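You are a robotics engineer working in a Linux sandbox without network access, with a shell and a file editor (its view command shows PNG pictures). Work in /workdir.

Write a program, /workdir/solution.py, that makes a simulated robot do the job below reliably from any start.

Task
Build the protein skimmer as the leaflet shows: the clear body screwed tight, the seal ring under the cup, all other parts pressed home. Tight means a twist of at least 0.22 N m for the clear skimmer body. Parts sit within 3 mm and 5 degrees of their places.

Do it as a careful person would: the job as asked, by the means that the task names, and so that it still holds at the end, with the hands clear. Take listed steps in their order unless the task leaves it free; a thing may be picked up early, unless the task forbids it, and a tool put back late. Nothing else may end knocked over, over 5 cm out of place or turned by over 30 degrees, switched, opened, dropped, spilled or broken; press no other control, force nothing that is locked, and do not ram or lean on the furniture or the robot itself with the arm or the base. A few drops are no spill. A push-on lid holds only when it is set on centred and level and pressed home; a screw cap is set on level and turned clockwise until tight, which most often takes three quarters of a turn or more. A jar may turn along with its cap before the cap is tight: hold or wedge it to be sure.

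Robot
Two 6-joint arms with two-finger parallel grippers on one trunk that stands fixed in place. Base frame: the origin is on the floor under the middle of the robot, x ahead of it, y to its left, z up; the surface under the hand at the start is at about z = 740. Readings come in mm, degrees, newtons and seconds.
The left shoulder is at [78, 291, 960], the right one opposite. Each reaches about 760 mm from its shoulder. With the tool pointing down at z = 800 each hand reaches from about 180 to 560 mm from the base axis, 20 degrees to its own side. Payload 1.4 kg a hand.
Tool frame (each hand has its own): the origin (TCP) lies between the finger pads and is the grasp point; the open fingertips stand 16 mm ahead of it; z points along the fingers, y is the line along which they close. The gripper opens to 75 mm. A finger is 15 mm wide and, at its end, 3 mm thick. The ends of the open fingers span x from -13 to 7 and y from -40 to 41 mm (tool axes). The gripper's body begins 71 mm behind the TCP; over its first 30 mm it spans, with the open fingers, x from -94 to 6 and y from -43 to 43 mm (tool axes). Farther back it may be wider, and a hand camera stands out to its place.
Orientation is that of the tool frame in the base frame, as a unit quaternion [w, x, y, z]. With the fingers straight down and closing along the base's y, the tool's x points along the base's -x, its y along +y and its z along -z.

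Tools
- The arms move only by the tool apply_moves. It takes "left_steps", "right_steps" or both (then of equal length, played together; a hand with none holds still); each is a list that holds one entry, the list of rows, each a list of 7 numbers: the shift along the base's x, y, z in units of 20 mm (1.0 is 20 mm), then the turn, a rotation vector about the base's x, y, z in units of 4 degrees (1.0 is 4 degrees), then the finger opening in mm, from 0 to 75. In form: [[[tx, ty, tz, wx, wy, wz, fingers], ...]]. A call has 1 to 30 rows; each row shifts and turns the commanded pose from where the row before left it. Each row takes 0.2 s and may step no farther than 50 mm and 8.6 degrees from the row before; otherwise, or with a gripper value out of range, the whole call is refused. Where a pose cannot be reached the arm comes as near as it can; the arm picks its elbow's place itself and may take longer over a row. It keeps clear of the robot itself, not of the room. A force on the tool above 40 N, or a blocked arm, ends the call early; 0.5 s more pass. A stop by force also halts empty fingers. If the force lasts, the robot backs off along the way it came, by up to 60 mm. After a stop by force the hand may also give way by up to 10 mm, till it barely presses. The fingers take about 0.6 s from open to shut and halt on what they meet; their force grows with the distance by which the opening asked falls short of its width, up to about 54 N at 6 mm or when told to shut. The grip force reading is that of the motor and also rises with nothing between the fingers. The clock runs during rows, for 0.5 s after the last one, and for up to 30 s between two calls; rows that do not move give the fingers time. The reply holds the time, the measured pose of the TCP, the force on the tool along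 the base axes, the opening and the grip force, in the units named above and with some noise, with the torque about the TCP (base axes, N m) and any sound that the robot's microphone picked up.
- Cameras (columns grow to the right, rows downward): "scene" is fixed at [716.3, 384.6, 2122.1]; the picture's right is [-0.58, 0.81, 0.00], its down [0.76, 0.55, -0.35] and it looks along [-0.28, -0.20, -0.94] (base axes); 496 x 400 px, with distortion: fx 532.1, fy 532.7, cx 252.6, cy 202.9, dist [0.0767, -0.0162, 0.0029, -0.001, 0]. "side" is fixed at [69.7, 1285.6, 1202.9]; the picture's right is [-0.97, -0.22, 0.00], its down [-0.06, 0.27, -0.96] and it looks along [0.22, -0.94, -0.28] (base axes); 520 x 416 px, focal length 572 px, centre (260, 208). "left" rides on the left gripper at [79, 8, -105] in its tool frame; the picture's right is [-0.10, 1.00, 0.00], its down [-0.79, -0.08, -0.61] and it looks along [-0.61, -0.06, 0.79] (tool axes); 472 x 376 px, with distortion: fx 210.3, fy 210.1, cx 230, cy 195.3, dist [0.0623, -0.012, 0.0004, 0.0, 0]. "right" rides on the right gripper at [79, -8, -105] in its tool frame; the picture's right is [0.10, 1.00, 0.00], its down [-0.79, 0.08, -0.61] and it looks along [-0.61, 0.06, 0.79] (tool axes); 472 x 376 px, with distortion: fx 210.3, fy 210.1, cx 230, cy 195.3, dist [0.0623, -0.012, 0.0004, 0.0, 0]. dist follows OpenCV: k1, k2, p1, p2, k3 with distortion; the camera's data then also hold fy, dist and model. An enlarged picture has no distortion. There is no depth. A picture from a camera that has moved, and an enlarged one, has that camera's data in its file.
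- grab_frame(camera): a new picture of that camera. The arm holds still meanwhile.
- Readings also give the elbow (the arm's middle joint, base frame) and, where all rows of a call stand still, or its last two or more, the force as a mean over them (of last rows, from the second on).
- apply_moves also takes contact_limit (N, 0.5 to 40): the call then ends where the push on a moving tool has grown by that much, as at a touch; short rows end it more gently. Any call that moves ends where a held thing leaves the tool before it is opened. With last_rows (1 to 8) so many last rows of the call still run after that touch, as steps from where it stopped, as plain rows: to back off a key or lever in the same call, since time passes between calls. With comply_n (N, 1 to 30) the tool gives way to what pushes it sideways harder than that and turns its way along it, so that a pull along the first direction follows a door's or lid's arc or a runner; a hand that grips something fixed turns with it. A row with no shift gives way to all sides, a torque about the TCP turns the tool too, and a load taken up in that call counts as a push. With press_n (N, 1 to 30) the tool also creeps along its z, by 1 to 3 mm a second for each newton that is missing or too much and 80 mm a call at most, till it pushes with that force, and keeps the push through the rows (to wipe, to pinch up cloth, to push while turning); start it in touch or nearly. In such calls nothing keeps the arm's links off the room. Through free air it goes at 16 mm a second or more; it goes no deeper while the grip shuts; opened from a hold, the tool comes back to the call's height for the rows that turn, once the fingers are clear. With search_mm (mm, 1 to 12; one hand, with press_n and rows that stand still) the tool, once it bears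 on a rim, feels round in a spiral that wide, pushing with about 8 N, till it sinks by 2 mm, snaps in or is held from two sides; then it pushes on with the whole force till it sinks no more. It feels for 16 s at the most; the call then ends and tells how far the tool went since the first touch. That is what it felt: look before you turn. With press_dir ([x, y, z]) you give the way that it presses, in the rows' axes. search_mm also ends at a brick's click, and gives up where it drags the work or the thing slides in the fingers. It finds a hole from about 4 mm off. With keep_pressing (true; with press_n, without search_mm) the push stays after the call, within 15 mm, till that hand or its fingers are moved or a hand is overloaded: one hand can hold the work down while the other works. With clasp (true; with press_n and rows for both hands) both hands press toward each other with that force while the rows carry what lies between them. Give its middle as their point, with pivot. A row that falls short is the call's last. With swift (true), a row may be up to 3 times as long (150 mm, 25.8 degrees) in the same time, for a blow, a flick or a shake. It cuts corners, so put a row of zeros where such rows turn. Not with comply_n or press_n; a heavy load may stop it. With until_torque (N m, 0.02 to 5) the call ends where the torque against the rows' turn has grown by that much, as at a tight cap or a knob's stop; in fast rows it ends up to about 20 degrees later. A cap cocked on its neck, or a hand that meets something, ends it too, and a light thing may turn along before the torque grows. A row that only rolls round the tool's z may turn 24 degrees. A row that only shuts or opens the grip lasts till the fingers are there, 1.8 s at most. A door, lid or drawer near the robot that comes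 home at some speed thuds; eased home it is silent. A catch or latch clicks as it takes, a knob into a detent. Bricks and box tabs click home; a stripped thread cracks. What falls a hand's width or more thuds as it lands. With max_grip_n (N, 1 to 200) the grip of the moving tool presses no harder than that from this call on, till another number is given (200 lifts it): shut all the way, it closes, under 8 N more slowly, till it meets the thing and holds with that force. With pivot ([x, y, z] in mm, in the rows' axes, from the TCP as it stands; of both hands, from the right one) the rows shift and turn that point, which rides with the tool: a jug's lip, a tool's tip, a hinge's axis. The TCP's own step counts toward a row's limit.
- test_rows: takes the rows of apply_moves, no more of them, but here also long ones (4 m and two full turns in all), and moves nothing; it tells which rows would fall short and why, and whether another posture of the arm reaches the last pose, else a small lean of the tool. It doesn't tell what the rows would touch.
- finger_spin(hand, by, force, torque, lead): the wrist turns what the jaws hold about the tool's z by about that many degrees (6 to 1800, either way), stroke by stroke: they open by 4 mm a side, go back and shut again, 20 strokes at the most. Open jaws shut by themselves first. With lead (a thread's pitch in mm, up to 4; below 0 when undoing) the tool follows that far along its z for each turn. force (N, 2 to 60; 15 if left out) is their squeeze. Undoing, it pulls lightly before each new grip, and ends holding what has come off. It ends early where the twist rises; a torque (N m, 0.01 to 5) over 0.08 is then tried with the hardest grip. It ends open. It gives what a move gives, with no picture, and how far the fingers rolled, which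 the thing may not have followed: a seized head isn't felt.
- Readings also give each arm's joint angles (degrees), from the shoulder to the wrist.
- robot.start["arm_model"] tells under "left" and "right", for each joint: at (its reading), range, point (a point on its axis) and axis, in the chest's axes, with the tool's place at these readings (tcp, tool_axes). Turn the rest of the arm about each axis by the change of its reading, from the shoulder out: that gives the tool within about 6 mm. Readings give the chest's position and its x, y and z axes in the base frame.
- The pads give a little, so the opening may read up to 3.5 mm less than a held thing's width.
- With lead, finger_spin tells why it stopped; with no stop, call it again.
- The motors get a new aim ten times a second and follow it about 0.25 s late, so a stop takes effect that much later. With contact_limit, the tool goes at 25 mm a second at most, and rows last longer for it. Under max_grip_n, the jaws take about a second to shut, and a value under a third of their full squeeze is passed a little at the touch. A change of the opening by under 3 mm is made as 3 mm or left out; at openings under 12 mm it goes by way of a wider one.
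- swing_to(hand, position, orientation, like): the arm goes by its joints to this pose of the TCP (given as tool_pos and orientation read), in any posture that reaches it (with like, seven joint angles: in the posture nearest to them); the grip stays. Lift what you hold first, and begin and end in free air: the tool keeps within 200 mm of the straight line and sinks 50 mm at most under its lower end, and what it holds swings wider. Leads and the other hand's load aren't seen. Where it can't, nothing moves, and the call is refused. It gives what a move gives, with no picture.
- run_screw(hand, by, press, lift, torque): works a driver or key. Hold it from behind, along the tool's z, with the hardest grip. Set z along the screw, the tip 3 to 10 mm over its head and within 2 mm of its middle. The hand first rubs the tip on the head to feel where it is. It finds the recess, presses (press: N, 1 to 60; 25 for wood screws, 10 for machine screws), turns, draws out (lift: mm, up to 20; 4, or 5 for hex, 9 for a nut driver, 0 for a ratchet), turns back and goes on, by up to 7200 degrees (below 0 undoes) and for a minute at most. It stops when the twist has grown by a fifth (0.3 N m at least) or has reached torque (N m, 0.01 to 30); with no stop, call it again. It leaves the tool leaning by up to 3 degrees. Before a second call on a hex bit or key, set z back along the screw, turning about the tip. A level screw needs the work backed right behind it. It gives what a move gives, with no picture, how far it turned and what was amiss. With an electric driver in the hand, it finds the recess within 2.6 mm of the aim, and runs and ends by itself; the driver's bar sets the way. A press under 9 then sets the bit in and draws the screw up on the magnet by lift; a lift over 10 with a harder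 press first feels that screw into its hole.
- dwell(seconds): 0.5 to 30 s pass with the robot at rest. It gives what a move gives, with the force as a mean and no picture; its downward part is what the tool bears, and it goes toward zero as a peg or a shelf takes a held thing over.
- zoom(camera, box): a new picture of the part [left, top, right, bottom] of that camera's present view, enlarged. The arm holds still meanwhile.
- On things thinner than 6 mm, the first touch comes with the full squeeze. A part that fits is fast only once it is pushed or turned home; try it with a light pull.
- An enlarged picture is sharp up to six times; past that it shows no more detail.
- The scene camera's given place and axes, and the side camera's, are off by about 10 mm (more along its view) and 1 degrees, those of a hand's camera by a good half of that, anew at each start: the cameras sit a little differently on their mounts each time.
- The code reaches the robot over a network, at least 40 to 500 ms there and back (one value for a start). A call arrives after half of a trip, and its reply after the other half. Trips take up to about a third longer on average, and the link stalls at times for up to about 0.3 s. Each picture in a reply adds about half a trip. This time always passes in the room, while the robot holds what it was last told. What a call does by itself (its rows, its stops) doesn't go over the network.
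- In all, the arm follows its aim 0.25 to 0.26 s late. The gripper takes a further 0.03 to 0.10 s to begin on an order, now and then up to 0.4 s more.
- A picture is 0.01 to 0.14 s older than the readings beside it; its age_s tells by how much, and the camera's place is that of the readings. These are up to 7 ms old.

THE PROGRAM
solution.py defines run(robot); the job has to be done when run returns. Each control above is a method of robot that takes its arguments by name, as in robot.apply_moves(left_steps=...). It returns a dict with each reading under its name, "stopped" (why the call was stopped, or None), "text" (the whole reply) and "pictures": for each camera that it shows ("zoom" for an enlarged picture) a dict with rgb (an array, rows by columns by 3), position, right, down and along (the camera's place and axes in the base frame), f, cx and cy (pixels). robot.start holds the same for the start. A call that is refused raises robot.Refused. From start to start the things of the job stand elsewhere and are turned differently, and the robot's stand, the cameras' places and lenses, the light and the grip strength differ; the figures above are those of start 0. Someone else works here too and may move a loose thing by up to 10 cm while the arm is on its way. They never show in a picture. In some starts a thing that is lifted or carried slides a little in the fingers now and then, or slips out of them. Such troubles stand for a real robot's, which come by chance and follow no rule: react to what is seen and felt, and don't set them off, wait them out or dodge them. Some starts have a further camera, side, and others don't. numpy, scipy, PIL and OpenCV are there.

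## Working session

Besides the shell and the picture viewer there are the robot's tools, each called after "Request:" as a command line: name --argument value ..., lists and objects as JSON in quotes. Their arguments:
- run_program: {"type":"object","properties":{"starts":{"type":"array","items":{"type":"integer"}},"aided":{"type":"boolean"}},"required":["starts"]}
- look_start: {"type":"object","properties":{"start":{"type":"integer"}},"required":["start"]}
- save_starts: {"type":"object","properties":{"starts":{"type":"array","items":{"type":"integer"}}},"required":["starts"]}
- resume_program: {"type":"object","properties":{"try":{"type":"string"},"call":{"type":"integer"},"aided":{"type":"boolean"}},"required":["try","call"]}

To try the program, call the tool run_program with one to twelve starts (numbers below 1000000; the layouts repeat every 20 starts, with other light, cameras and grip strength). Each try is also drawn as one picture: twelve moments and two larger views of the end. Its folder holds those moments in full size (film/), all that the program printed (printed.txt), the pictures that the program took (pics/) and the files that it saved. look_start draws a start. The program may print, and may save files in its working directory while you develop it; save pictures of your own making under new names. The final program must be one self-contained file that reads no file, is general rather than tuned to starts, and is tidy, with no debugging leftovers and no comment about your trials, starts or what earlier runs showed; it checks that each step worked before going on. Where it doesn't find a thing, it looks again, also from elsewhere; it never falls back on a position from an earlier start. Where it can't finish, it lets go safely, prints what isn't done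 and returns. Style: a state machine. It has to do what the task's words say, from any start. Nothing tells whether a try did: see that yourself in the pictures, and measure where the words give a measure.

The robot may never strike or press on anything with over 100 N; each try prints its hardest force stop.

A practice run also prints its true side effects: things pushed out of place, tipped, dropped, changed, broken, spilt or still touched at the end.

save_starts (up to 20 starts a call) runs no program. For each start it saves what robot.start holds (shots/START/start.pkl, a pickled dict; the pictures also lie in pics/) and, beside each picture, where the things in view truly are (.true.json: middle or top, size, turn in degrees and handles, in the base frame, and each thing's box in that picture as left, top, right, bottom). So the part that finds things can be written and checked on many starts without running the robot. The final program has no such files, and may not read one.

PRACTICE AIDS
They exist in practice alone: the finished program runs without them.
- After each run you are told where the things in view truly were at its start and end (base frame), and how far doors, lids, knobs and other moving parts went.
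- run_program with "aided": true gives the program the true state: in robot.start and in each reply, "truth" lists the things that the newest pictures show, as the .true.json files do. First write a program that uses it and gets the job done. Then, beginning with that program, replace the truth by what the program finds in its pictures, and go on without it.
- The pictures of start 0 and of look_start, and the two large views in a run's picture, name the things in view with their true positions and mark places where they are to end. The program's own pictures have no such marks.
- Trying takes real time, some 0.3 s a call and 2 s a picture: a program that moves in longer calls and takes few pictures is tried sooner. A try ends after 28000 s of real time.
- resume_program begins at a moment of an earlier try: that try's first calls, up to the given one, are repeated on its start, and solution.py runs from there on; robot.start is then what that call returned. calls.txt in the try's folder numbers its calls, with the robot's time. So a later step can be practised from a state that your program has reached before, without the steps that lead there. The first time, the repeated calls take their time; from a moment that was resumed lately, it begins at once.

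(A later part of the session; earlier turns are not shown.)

```bash
cd /workdir && ls -la . src exp tmp | head -150 && wc -l src/*.py
```

```text
.:
total 60
drwxr-xr-x 10 agent agent 4096 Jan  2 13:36 .
drwxr-xr-x 22 root  root  4096 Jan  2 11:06 ..
-rwxr-xr-x  1 agent agent  235 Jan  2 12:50 build.sh
drwxr-xr-x  2 agent agent 4096 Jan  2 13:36 exp
drwxr-xr-x  2 agent agent 4096 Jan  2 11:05 pics
drwxr-xr-x 29 agent agent 4096 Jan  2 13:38 runs
drwxr-xr-x 22 agent agent 4096 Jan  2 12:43 shots
-rw-r--r--  1 agent agent 9243 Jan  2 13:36 solution.py
drwxr-xr-x  2 agent agent 4096 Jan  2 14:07 src
drwxr-xr-x  2 agent agent 4096 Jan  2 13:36 src_old
drwxr-xr-x  3 agent agent 4096 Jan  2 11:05 start0
drwxr-xr-x  2 agent agent 4096 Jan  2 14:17 tmp

exp:
total 40
drwxr-xr-x  2 agent agent 4096 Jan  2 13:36 .
drwxr-xr-x 10 agent agent 4096 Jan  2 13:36 ..
-rw-r--r--  1 agent agent 1981 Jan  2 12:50 common.py
-rw-r--r--  1 agent agent 4878 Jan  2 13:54 dev.py
-rw-r--r--  1 agent agent  990 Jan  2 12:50 e1.py
-rw-r--r--  1 agent agent 3244 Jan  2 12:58 e2.py
-rw-r--r--  1 agent agent 1437 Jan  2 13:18 e3.py
-rw-r--r--  1 agent agent 2203 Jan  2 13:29 e4.py
-rw-r--r--  1 agent agent  640 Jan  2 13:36 e5.py

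src:
total 108
drwxr-xr-x  2 agent agent  4096 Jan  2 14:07 .
drwxr-xr-x 10 agent agent  4096 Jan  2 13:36 ..
-rw-r--r--  1 agent agent  6758 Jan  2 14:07 a_geom.py
-rw-r--r--  1 agent agent  9007 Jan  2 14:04 b_solids.py
-rw-r--r--  1 agent agent  5665 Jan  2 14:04 c_shapes.py
-rw-r--r--  1 agent agent 10844 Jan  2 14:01 d_vision.py
-rw-r--r--  1 agent agent  9011 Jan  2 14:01 e_search.py
-rw-r--r--  1 agent agent  8277 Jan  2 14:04 f_belief.py
-rw-r--r--  1 agent agent  8666 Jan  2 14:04 g_arm.py
-rw-r--r--  1 agent agent  7032 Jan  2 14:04 h_eyes.py
-rw-r--r--  1 agent agent 15558 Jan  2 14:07 i_plan.py

tmp:
total 89996
drwxr-xr-x  2 agent agent    4096 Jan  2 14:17 .
drwxr-xr-x 10 agent agent    4096 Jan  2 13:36 ..
-rw-r--r--  1 agent agent 2010323 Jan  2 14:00 a.png
-rw-r--r--  1 agent agent 1884049 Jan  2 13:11 b.png
-rw-r--r--  1 agent agent    1663 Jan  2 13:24 ba.py
-rw-r--r--  1 agent agent     812 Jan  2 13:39 bar.py
-rw-r--r--  1 agent agent    1471 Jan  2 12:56 base1.py
-rw-r--r--  1 agent agent    1095 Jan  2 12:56 base2.py
-rw-r--r--  1 agent agent    1690 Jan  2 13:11 base3.py
-rw-r--r--  1 agent agent    1939 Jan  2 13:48 col.py
-rw-r--r--  1 agent agent    1158 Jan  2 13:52 find.py
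-rw-r--r--  1 agent agent     880 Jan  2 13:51 find2.py
-rw-r--r--  1 agent agent    1941 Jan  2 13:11 fing.py
-rw-r--r--  1 agent agent    1649 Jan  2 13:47 fing2.py
-rw-r--r--  1 agent agent    1147 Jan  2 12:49 fk.py
-rw-r--r--  1 agent agent    1087 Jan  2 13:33 hand.py
-rw-r--r--  1 agent agent     698 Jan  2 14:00 k.py
-rw-r--r--  1 agent agent    1399 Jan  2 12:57 kin.py
-rw-r--r--  1 agent agent    2566 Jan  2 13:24 kin2.py
-rw-r--r--  1 agent agent     854 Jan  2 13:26 kin3.py
-rw-r--r--  1 agent agent  108601 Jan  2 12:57 kin4.pkl
-rw-r--r--  1 agent agent    3210 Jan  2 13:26 kin4.py
-rw-r--r--  1 agent agent  249622 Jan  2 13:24 kin5.pkl
-rw-r--r--  1 agent agent     472 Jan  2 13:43 lay.py
-rw-r--r--  1 agent agent    2165 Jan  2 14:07 lay0.pkl
-rw-r--r--  1 agent agent    2165 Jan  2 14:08 lay1.pkl
-rw-r--r--  1 agent agent    2165 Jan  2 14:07 lay10.pkl
-rw-r--r--  1 agent agent    2165 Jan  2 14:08 lay11.pkl
-rw-r--r--  1 agent agent    2165 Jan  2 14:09 lay12.pkl
-rw-r--r--  1 agent agent    2165 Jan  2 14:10 lay13.pkl
-rw-r--r--  1 agent agent    2165 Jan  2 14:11 lay14.pkl
-rw-r--r--  1 agent agent    2165 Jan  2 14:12 lay15.pkl
-rw-r--r--  1 agent agent    2165 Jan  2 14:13 lay16.pkl
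-rw-r--r--  1 agent agent    2165 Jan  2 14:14 lay17.pkl
-rw-r--r--  1 agent agent    2165 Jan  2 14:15 lay18.pkl
-rw-r--r--  1 agent agent    2165 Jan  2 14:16 lay19.pkl
-rw-r--r--  1 agent agent    2165 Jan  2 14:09 lay2.pkl
-rw-r--r--  1 agent agent    2165 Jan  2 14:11 lay3.pkl
-rw-r--r--  1 agent agent    2165 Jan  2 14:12 lay4.pkl
-rw-r--r--  1 agent agent    2165 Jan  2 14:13 lay5.pkl
-rw-r--r--  1 agent agent    2165 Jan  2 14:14 lay6.pkl
-rw-r--r--  1 agent agent    2165 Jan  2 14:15 lay7.pkl
-rw-r--r--  1 agent agent    2165 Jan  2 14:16 lay8.pkl
-rw-r--r--  1 agent agent    2165 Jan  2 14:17 lay9.pkl
-rw-r--r--  1 agent agent 3647349 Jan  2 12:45 leaf.png
-rw-r--r--  1 agent agent    1096 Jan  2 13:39 leaf.py
-rw-r--r--  1 agent agent    1318 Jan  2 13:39 leaf2.py
-rw-r--r--  1 agent agent    1126 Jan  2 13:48 mos.py
-rw-r--r--  1 agent agent 3204962 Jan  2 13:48 mos0.pkl
-rw-r--r--  1 agent agent 6180044 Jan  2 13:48 mos1.pkl
-rw-r--r--  1 agent agent 3450044 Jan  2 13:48 mos10.pkl
-rw-r--r--  1 agent agent 4338938 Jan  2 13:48 mos11.pkl
-rw-r--r--  1 agent agent 3902018 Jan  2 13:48 mos12.pkl
-rw-r--r--  1 agent agent 3871478 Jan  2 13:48 mos13.pkl
-rw-r--r--  1 agent agent 3162116 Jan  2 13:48 mos14.pkl
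-rw-r--r--  1 agent agent 3536903 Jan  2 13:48 mos15.pkl
-rw-r--r--  1 agent agent 3579266 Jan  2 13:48 mos16.pkl
-rw-r--r--  1 agent agent 3707150 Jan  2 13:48 mos17.pkl
-rw-r--r--  1 agent agent 3155924 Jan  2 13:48 mos18.pkl
-rw-r--r--  1 agent agent 4225136 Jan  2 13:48 mos19.pkl
-rw-r--r--  1 agent agent 3661058 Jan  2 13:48 mos2.pkl
-rw-r--r--  1 agent agent 3602018 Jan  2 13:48 mos3.pkl
-rw-r--r--  1 agent agent 4338938 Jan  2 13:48 mos4.pkl
-rw-r--r--  1 agent agent 2919062 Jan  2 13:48 mos5.pkl
-rw-r--r--  1 agent agent 4186223 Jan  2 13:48 mos6.pkl
-rw-r--r--  1 agent agent 5385206 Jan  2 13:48 mos7.pkl
-rw-r--r--  1 agent agent 4032371 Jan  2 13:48 mos8.pkl
-rw-r--r--  1 agent agent 3595409 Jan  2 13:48 mos9.pkl
-rw-r--r--  1 agent agent    1569 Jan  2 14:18 o1
-rw-r--r--  1 agent agent    1588 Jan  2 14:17 o2
-rw-r--r--  1 agent agent    4311 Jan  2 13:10 parts.py
-rw-r--r--  1 agent agent    2076 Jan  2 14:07 plan.py
-rw-r--r--  1 agent agent    1085 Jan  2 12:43 sheet.py
-rw-r--r--  1 agent agent 3474357 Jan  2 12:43 sheet0.png
-rw-r--r--  1 agent agent 2484567 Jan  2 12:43 sheet1.png
-rw-r--r--  1 agent agent    1378 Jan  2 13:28 stiff.py
-rw-r--r--  1 agent agent    1151 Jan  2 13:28 stiff2.py
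  207 src/a_geom.py
  199 src/b_solids.py
  102 src/c_shapes.py
  205 src/d_vision.py
  160 src/e_search.py
  196 src/f_belief.py
  179 src/g_arm.py
  137 src/h_eyes.py
  287 src/i_plan.py
 1672 total
```

```bash
cd /workdir && cat src/a_geom.py src/b_solids.py src/c_shapes.py
```

```text
"""Builds the protein skimmer with two soft arms.

The parts are known by their shapes. Their outlines are fitted to the pictures, and one Kalman filter
turns these fits into the poses of the parts and the errors of the arms and cameras. A state machine
(see Assembly) picks each part, lines it up by sight, presses or screws it home and checks the result.
"""
import copy
import functools
import heapq
import itertools
import math
from typing import NamedTuple, Optional

import cv2
import numpy as np
from scipy.spatial import ConvexHull
from scipy.spatial.distance import cdist
from scipy.spatial.transform import Rotation

# ------------------------------------------------------------------ geometry
# Lengths are in mm, angles in radians, poses are 4 x 4 matrices; most functions also take stacks of them.

DEG = math.pi / 180
TABLE = 740.0
EX, EY, EZ = np.eye(3)
LEVEL = np.array([1.0, 1.0, 0.0])


def vec(*values):
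    return np.array(values, float)


def norm(v):
    return np.linalg.norm(v, axis=-1)


def unit(v):
    return v / np.maximum(norm(v), 1e-12)[..., None]


def cross(a, b):
    return np.stack([a[..., 1] * b[..., 2] - a[..., 2] * b[..., 1],
                     a[..., 2] * b[..., 0] - a[..., 0] * b[..., 2],
                     a[..., 0] * b[..., 1] - a[..., 1] * b[..., 0]], -1)


def wrap(angle):
    return (angle + math.pi) % (2 * math.pi) - math.pi


def heading(angle):
    return np.stack([np.cos(angle), np.sin(angle), 0 * angle], -1)


def azimuth(v):
    return np.arctan2(v[..., 1], v[..., 0])


def angle_between(a, b):
    return np.arctan2(norm(cross(a, b)), (a * b).sum(-1))


def rot(turn):
    return cv2.Rodrigues(np.array(turn, float))[0]


def rotvec(R):
    return Rotation.from_matrix(R[..., :3, :3]).as_rotvec()


def turn_onto(a, b):
    """The shortest rotation that takes direction a to direction b."""
    across = cross(a, b)
    if norm(across) < 1e-9:
        across = cross(a, vec(0.6, 0.8, 0) if abs(a[2]) > 0.5 else EZ)
    return rot(unit(across) * angle_between(a, b))


def pose(p=(0, 0, 0), R=np.eye(3)):
    T = np.zeros(np.broadcast_shapes(np.shape(p)[:-1], R.shape[:-2]) + (4, 4))
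    T[..., :3, :3], T[..., :3, 3], T[..., 3, 3] = R, p, 1
    return T


def spin(axis, angle):
    """The pose that is turned about the x, y or z axis (0, 1 or 2)."""
    T = np.zeros(np.shape(angle) + (4, 4)) + np.eye(4)
    i, j = (axis + 1) % 3, (axis + 2) % 3
    T[..., i, i] = T[..., j, j] = np.cos(angle)
    T[..., j, i], T[..., i, j] = np.sin(angle), -np.sin(angle)
    return T


def inv(T):
    R = np.swapaxes(T[..., :3, :3], -1, -2)
    return pose(-(R @ T[..., :3, 3:])[..., 0], R)


def at(T, points):
    """Where points that are given in the frame T lie."""
    points = np.asarray(points, float)
    if points.ndim == 1:
        return T[..., :3, :3] @ points + T[..., :3, 3]
    return points @ np.swapaxes(T[..., :3, :3], -1, -2) + T[..., None, :3, 3]


def shifted(T, shift):
    return pose(T[..., :3, 3] + shift, T[..., :3, :3])


def turned(T, R, about):
    return pose(about - R @ about, R) @ T


def twisted(T, twist, about):
    """T turned about a point by the last three values, and shifted by the first three."""
    return shifted(turned(T, rot(twist[3:]), about), twist[:3])


def twist_between(A, B, about):
    """The twist about a point that takes pose A to pose B."""
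    step = B @ inv(A)
    return np.r_[at(step, about) - about, rotvec(step)]


def moved_pivot(old, new):
    """The matrix that restates a twist about one point as a twist about another."""
    M = np.eye(6)
    M[:3, 3:] = cross(np.eye(3), new - old).T
    return M


def standing(x, y, z=TABLE, yaw=0.0):
    return pose((x, y, z)) @ spin(2, yaw)


def blend(A, B, s):
    return twisted(A, s * twist_between(A, B, A[:3, 3]), A[:3, 3])


def gap(A, B):
    """Distance and angle between two poses."""
    return norm(A[..., :3, 3] - B[..., :3, 3]), norm(rotvec(B @ inv(A)))


def tool_pose(p, facing, lean):
    """A tool pose with level jaws, the fingers leaning from straight down toward `facing`."""
    return pose(p) @ spin(2, facing) @ spin(1, math.pi - lean)


# ------------------------------------------------------------------ kinematics
# Joints: shoulder yaw, three pitches, wrist yaw, roll.

SHOULDER = {"left": vec(60, 300, 960), "right": vec(60, -300, 960)}
SHOULDER_OUT, UPPER_ARM, FOREARM, WRIST_LINK = 20.0, 264.0, (245.0, 60.0), 74.0
WRIST_IN_TOOL = vec(-44, 0, -166.3)
JOINT_LOW = vec(-140, -88, 2, -88, -88, -118) * DEG
JOINT_HIGH = vec(140, 118, 175, 88, 88, 118) * DEG


def chain(side, q):
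    """The tool's pose, a point on each joint's axis, and these axes."""
    q = np.moveaxis(q, -1, 0)
    turret = pose(SHOULDER[side]) @ spin(2, q[0])
    upper = turret @ pose((SHOULDER_OUT, 0, 0)) @ spin(1, q[1])
    fore = upper @ pose((0, 0, UPPER_ARM)) @ spin(1, q[2] - math.pi / 2)
    link = fore @ pose((FOREARM[0], 0, FOREARM[1])) @ spin(1, q[3] - math.pi / 2)
    wrist = link @ pose((0, 0, -WRIST_LINK)) @ spin(0, q[4])
    hand = wrist @ spin(2, -q[5]) @ spin(1, math.pi)
    frames = (turret, upper, fore, link, wrist, hand)
    points = np.stack([frame[..., :3, 3] for frame in frames], -2)
    axes = np.stack([frame[..., :3, k] for frame, k in zip(frames, (2, 1, 1, 1, 0, 2))], -2)
    return hand @ pose(-WRIST_IN_TOOL), points, axes


def forward(side, q):
    return chain(side, q)[0]


def jacobian(side, q):
    """Shift (rows 0 to 2) and turn (rows 3 to 5) of the tool for each joint."""
    T, points, axes = chain(side, q)
    return np.vstack([cross(axes, T[:3, 3] - points).T, axes.T])


def joints(side, T):
    """Joint angles for a tool pose, without regard to their limits; the elbow is straight if it lies too far."""
    w = at(T, WRIST_IN_TOOL) - SHOULDER[side]
    yaw = azimuth(w)
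    R = spin(2, -yaw) @ T
    swing = np.arcsin(np.clip(R[..., 1, 2], -1, 1))
    pitch = np.arctan2(-R[..., 0, 2], -R[..., 2, 2])
    R = spin(0, -swing) @ spin(1, -pitch) @ R
    out = norm(w[..., :2]) - SHOULDER_OUT + WRIST_LINK * np.sin(pitch)
    up = w[..., 2] + WRIST_LINK * np.cos(pitch)
    fore = math.hypot(*FOREARM)
    c = np.clip((out ** 2 + up ** 2 - UPPER_ARM ** 2 - fore ** 2) / (2 * UPPER_ARM * fore), -1, 1)
    bend = np.arccos(c)
    shoulder = np.arctan2(out, up) - np.arctan2(fore * np.sin(bend), UPPER_ARM + fore * c)
    elbow = bend + math.atan2(FOREARM[1], FOREARM[0])
    return np.stack([yaw, shoulder, elbow, wrap(pitch + math.pi - shoulder - elbow), swing,
                     np.arctan2(R[..., 1, 0], -R[..., 0, 0])], -1)


def joint_room(q):
    """How far the nearest joint is from its limit, or the elbow from being stretched."""
    return np.minimum(np.minimum(q - JOINT_LOW, JOINT_HIGH - q).min(-1), (q[..., 2] - 26 * DEG) / 2)
# ------------------------------------------------------------------ solids
# A shape is a list of solids. A solid gives the edges that an eye sees on it, the hits of rays
# and the distance of points.

UNKNOWN, BLUE_TOP, WHITE, RED, BLACK, GREY, WOOD, BLUE, CLEAR, MILKY, FINGER = range(11)


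def dashes(a, b, spacing):
    """Points strewn along the line from a to b, and its direction at each."""
    n = max(1, int(norm(b - a) / spacing))
    s = (np.arange(n)[:, None] + 0.5) / n
    return a + s * (b - a), np.tile(unit(b - a), (n, 1))


class Lathe:
    """A solid of revolution. Its profile of (radius, height) runs outward, up and back in."""

    def __init__(self, colour, profile, place=None, fitted=True):
        self.colour, self.fitted = colour, fitted
        self.place = np.eye(4) if place is None else place
        self.a = np.array(profile, float)
        self.b = np.roll(self.a, -1, 0)
        step = unit(self.b - self.a)
        self.normals = np.c_[step[:, 1], -step[:, 0]]
        self.corners = self.a[((step * np.roll(step, 1, 0)).sum(1) < 0.85) & (self.a[:, 0] > 0)]
        low, high = self.a[:, 1].min(), self.a[:, 1].max()
        around = heading(np.arange(12) * 30 * DEG)
        self.points = np.vstack([around * r + EZ * z for r, z in self.a[ConvexHull(self.a).vertices]])
        self.middle = vec(0, 0, (low + high) / 2)
        self.bound = math.hypot(self.a[:, 0].max(), (high - low) / 2)

    def edges(self, eye, spacing):
        found = []
        for r, z in self.corners:
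            t = np.linspace(0, 2 * math.pi, max(12, int(2 * math.pi * r / spacing)), endpoint=False)
            found.append((np.c_[r * np.cos(t), r * np.sin(t), 0 * t + z],
                          np.c_[-np.sin(t), np.cos(t), 0 * t]))
        for a, b, n in zip(self.a, self.b, self.normals):
            if n[0] < 0.3 or b[1] - a[1] < 2:
                continue
            c = (a[0] + n[1] / n[0] * (a[1] - eye[2])) / max(math.hypot(eye[0], eye[1]), 1e-6)
            for sign in (-1, 1) if abs(c) < 1 else ():
                out = heading(azimuth(eye) + sign * math.acos(c))
                found.append(dashes(out * a[0] + EZ * a[1], out * b[0] + EZ * b[1], spacing))
        return found

    def hits(self, eye, rays):
        (r0, z0), (r1, z1) = self.a.T, self.b.T
        flat = np.abs(z1 - z0) < 1e-6
        slope = (r1 - r0) / np.where(flat, 1, z1 - z0)
        r_eye = r0 + slope * (eye[2] - z0)
        dx, dy, dz = rays.T[:, :, None]
        qa = dx * dx + dy * dy - (slope * dz) ** 2
        qb = eye[0] * dx + eye[1] * dy - r_eye * slope * dz
        square = qb * qb - qa * (eye[0] ** 2 + eye[1] ** 2 - r_eye ** 2)
        with np.errstate(all="ignore"):
            t = np.where(flat, (z0 - eye[2]) / dz, (-qb - np.sign(self.normals[:, 0]) * np.sqrt(square)) / qa)
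            x, y, z = eye[0] + t * dx, eye[1] + t * dy, eye[2] + t * dz
            r = np.hypot(x, y)
            inside = np.where(flat, (r - r0) * (r - r1) <= 0, (z - z0) * (z - z1) <= 0)
        t = np.where(inside & (t > 0), t, np.inf)
        face = t.argmin(1)
        t = t.min(1)
        out = unit((eye + np.where(np.isfinite(t), t, 0)[:, None] * rays) * vec(1, 1, 0))
        return t, out * self.normals[face, :1] + EZ * self.normals[face, 1:]

    def distance(self, points):
        p = np.c_[norm(points[:, :2]), points[:, 2]][:, None]
        real = self.a[:, 0] + self.b[:, 0] > 0
        a, step = self.a[real], (self.b - self.a)[real]
        s = np.clip(((p - a) * step).sum(2) / (step ** 2).sum(1), 0, 1)
        rise = (p[..., 1] - a[:, 1]) / np.where(step[:, 1] == 0, 1e-9, step[:, 1])
        crossings = ((rise >= 0) & (rise < 1) & (p[..., 0] < a[:, 0] + rise * step[:, 0])).sum(1)
        return norm(p - a - s[..., None] * step).min(1) * np.where(crossings % 2, -1, 1)


class Block:
    """The convex hull of some points. A rounded one shows its outline only."""

    def __init__(self, colour, points, rounded=False, fitted=True):
        self.colour, self.rounded, self.fitted = colour, rounded, fitted
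        self.place = np.eye(4)
        self.points = np.array(points, float)
        hull = ConvexHull(self.points)
        self.planes = hull.equations
        self.faces = np.unique(self.planes.round(4), axis=0)
        if rounded:
            self.faces = self.faces[np.abs(self.faces[:, :3]).max(1) > 0.9999]
        self.seams = [(np.delete(hull.simplices[f], k), f, g)
                      for f, around in enumerate(hull.neighbors) for k, g in enumerate(around)
                      if f < g and self.planes[f, :3] @ self.planes[g, :3] < 0.9999]
        self.middle = self.points.mean(0)
        self.bound = np.linalg.norm(self.points - self.middle, axis=1).max()

    def edges(self, eye, spacing):
        front = self.planes @ np.r_[eye, 1] > 0
        found = []
        for ends, f, g in self.seams:
            a, b = self.points[ends]
            crease = front[f] and not self.rounded and self.planes[f, :3] @ self.planes[g, :3] < 0.85
            if (front[f] != front[g] or crease) and norm(b - a) > 2.5:
                found.append(dashes(a, b, spacing))
        return found

    def hits(self, eye, rays):
        rate = rays @ self.planes[:, :3].T
        with np.errstate(all="ignore"):
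            t = -(self.planes @ np.r_[eye, 1]) / rate
        entering = np.where(rate < 0, t, -np.inf)
        enter, leave = entering.max(1), np.where(rate > 0, t, np.inf).min(1)
        return np.where((enter < leave) & (enter > 0), enter, np.inf), self.planes[entering.argmax(1), :3]

    def distance(self, points):
        return (points @ self.faces[:, :3].T + self.faces[:, 3]).max(1)


class Balls:
    """Spheres that stand for an arm."""
    colour, fitted, place = FINGER, False, np.eye(4)

    def __init__(self, centres, radii):
        self.centres, self.radii = centres, radii
        self.middle = centres.mean(0)
        self.bound = (norm(centres - self.middle) + radii).max()

    def hits(self, eye, rays):
        to = self.centres - eye
        along = rays @ to.T
        square = along ** 2 - (to ** 2).sum(1) + self.radii ** 2
        t = np.where((square > 0) & (along > 0), along - np.sqrt(np.abs(square)), np.inf)
        return t.min(1), -rays

    def distance(self, points):
        return (cdist(points, self.centres) - self.radii).min(1)


def box(colour, low, high, rounding=0.0, fitted=True):
    low, high = np.array(low, float), np.array(high, float)
    signs = np.array([(x, y, z) for x in (-1, 1) for y in (-1, 1) for z in (-1, 1)])
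    core = (low + high) / 2 + signs * ((high - low) / 2 - rounding)
    if not rounding:
        return Block(colour, core, fitted=fitted)
    bulge = np.vstack([np.eye(3), (1 - np.eye(3)) / math.sqrt(2)]) * rounding
    return Block(colour, np.vstack([core + signs * b for b in bulge]), rounded=True, fitted=fitted)


class Thing:
    """A shape at a pose."""

    def __init__(self, shape, T):
        self.shape, self.T = shape, T

    @property
    def origin(self):
        return self.T[:3, 3]

    @property
    def axis(self):
        return self.T[:3, 2]

    def corners(self):
        """Points, in its own frame, between which all of it lies."""
        return np.vstack([at(solid.place, solid.points) for solid in self.shape])


def cast(things, eye, rays, through=(CLEAR,)):
    """Distance, colour and upward part of the normal where each ray first meets something opaque."""
    with np.errstate(all="ignore"):
        far = np.where(rays[:, 2] < -0.05, (TABLE - 0.5 - eye[2]) / rays[:, 2], np.inf)
        x, y, _ = (eye + rays * far[:, None]).T
        colour = np.where((np.abs(x - 600) < 320) & (np.abs(y) < 560), BLUE_TOP, UNKNOWN)
    up = np.ones(len(rays))
    far = far + 30
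    for thing in things:
        for solid in thing.shape:
            if solid.colour in through:
                continue
            T = thing.T @ solid.place
            to = at(T, solid.middle) - eye
            near = np.flatnonzero(to @ to - (rays @ to) ** 2 < solid.bound ** 2)
            if len(near):
                t, normal = solid.hits(at(inv(T), eye), rays[near] @ T[:3, :3])
                first = t < far[near]
                near = near[first]
                far[near], colour[near], up[near] = t[first], solid.colour, normal[first] @ T[2, :3]
    return far, colour, up


def clearance(centres, radii, things, most=60.0):
    """For stacks of spheres, the least gap between any of a stack and the things; at most `most`."""
    flat, radii = centres.reshape(-1, 3), np.broadcast_to(radii, centres.shape[:-1]).ravel()
    gaps = np.full(len(flat), most)
    for thing in things:
        local = at(inv(thing.T), flat)
        for solid in thing.shape:
            near = np.flatnonzero(norm(local - at(solid.place, solid.middle)) < solid.bound + radii + gaps)
            if len(near):
                gaps[near] = np.minimum(gaps[near], solid.distance(at(inv(solid.place), local[near])) - radii[near])
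    return gaps.reshape(centres.shape[:-1]).min(-1)
# ------------------------------------------------------------------ the parts
# Each round part has its origin in the middle of the end that goes down, and z along its axis.

PUMP_X, DRAIN_X = -66.0, 68.1
RING_X, TUBE_X = -30.0, 52.0

SHAPES = {
    "base": [
        box(WHITE, (-92, -50, 0), (92, 50, 10), 2.4),
        Lathe(WHITE, [(0, 10), (39.2, 10), (39.2, 31.5), (33.6, 31.5), (33.6, 41.7), (32.3, 43), (29.9, 43),
                      (29.9, 32), (10, 32), (10, 45.8), (5, 45.8), (5, 58.6), (3.6, 60), (0, 60)]),
        Lathe(WHITE, [(0, 10), (14, 10), (14, 42), (11.5, 42), (10.2, 40.6), (10.2, 26), (0, 26)],
              pose((DRAIN_X, 0, 0))),
        Lathe(WHITE, [(0, 34), (10, 34), (10, 55), (0, 55)], pose((0, 0, 21)) @ spin(1, 90 * DEG), fitted=False),
        box(BLACK, (-90, -24.9, 9.8), (-42.3, 24.9, 47.9), 4.4),
        Lathe(GREY, [(0, 48), (9, 48), (9, 66), (5.7, 66), (4.5, 64.7), (4.5, 49), (0, 49)], pose((PUMP_X, 0, 0)))],
    "holder": [
        box(WOOD, (-75, -38, 0), (75, 38, 10)),
        box(WOOD, (-63, 9, 10), (3, 14.5, 19), fitted=False),
        box(WOOD, (-63, -14.5, 10), (3, -9, 19), fitted=False),
        Lathe(WOOD, [(5.3, 10), (11.7, 10), (11.7, 28), (5.3, 28)], pose((TUBE_X, 0, 0)))],
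    "leaflet": [
        Block(WHITE, [(x, y, z) for x in (-210, 210) for y, z in ((-96.3, 0), (-96.3, 2), (52, 266), (54, 265))]),
        box(WHITE, (-210, -94, 0), (210, 97.5, 2))],
    "plate": [Lathe(RED, [(5.3, 0), (27, 0), (28, 1.2), (28, 4), (9, 4), (9, 20), (5.3, 20)])],
    "body": [
        Lathe(WHITE, [(34.3, 0), (39, 0), (39, 12.7), (34.3, 12.7)]),
        Lathe(WHITE, [(19, 112), (24.5, 112), (24.5, 117), (19, 117)]),
        Lathe(CLEAR, [(0, 12.7), (37.3, 12.7), (37.3, 42), (19.1, 100), (18.3, 112), (18.3, 135), (0, 135)])],
    "ring": [Lathe(BLACK, [(22 + 2.1 * math.sin(a), 2 - 2.1 * math.cos(a))
                           for a in np.arange(22.5, 360, 45) * DEG])],
    "cup": [
        Lathe(RED, [(18.6, 0), (24.1, 0), (24.1, 14.5), (18.6, 14.5)]),
        Lathe(MILKY, [(0, 14.5), (29.5, 14.5), (29.5, 61.6), (26.45, 61.6), (26.45, 17.5), (0, 17.5)])],
    "lid": [Lathe(RED, [(0, 0), (25.6, 0), (25.6, 6.6), (29.5, 6.6), (29.5, 9.3), (6.5, 9.3), (6.5, 26), (0, 26)])],
    "pipe": [Lathe(GREY, [(7.5, 0), (10, 0), (10, 115), (7.5, 115)])],
    "knob": [Lathe(RED, [(10.3, 0.6), (14, 0.6), (14, 25.3), (12.5, 26.8), (0, 26.8), (0, 16), (10.3, 16)])],
    "tube": [Lathe(BLUE, [(2, 0), (3.9, 0), (3.9, 100), (2, 100)])],
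    "muffler": [
        Lathe(WHITE, [(4.3, 14), (4.3, 1.2), (5.5, 0), (11.5, 0), (13, 1.5), (13, 38.1), (0, 38.1), (0, 14)]),
        Lathe(BLACK, [(0, 38.1), (13, 38.1), (13, 40.6), (11.6, 42), (0, 42)])],
}

# The slants of the axis, in degrees from upright, at which a thing can rest on the table; the usual one first.
RESTS = {"base": (0,), "holder": (0,), "leaflet": (0,), "plate": (0, 140, 180), "body": (99.7, 0), "ring": (0,),
         "cup": (0, 95, 180), "lid": (0, 144, 180), "pipe": (0, 90), "knob": (0, 90, 180), "tube": (90,),
         "muffler": (90, 0, 180)}
ROUND = [name for name, shape in SHAPES.items() if all(isinstance(solid, Lathe) for solid in shape)]


def profile(name):
    return np.vstack([solid.a for solid in SHAPES[name]])


def middle(name):
    return EZ * (profile(name)[:, 1].max() / 2 if name in ROUND else 20.0)


def resting(name, slant, yaw=0.0, spot=(0.0, 0.0)):
    """The pose of a thing that rests on the table with its middle over a spot."""
    T = spin(2, yaw) @ spin(1, slant * DEG)
    lowest = (profile(name) @ vec(-abs(T[2, 0]), T[2, 2])).min() if slant else 0.0
    return shifted(T, vec(*spot, TABLE - lowest) - at(T, middle(name)) * LEVEL)


def finger_shape(opening):
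    shape = [box(FINGER, (-94, -48, -101), (6, 48, -66), fitted=False)]
    for sign in (1, -1):
        tip, knee, root, rail = ([(x, sign * (opening / 2 + y), z) for x in xs for y in ys] for z, xs, ys in (
            (16, (-5.2, 6.7), (-0.4, 2.3)), (-9, (-26.5, 6.3), (0.05, 7)),
            (-50, (-66.5, 6.5), (3.5, 23.8)), (-68, (-100, 6.5), (3.5, 24.5))))
        shape += [Block(FINGER, tip + knee, rounded=True), Block(FINGER, knee + root, rounded=True),
                  Block(FINGER, root + rail, fitted=False)]
    return shape


@functools.cache
def hand_balls(opening):
    """Spheres (x, y, z, radius) in the tool's frame that fill the fingers, the gripper and the camera."""
    balls = [(x, y, -83, 17) for x in (-88, -62, -36, -10) for y in (-30, 0, 30)]
    balls += [(-44, 0, z, 32) for z in (-115, -145, -175, -190)]
    balls += [(x, 0, -127, 13) for x in (0, 22, 44, 66)] + [(88, 0, -122, 27)]
    for z, flare, thick in ((14.6, -6.4, 2.8), (8, -12, 4), (0, -19, 5.3), (-9, -26.5, 7), (-19, -36, 11),
                            (-32, -49, 16.5), (-47, -64, 23), (-62, -92, 25)):
        r = thick / 2
        across = np.linspace(flare + r, 6.6 - r, 2 + int((6.6 - flare - thick) / max(7.0, thick)))
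        balls += [(x, sign * (opening / 2 + r), z, r) for x in across for sign in (1, -1)]
    return np.array(balls)


@functools.cache
def skin(name):
    """Small spheres strewn over the edges of a part's hull."""
    points = Thing(SHAPES[name], None).corners()
    ends = points[ConvexHull(points).simplices]
    strewn = np.vstack([ends + s * (np.roll(ends, 1, 1) - ends) for s in np.arange(0, 1, 0.1)]).reshape(-1, 3)
    strewn = strewn[np.unique(np.round(strewn / 11), axis=0, return_index=True)[1]]
    return np.c_[strewn, np.full(len(strewn), 2.0)]


TRUNK = Thing([box(BLACK, (-80, -445, 800), (165, 445, 866), fitted=False),
               box(BLACK, (-80, -50, 866), (30, 50, 1900), fitted=False)], np.eye(4))
```

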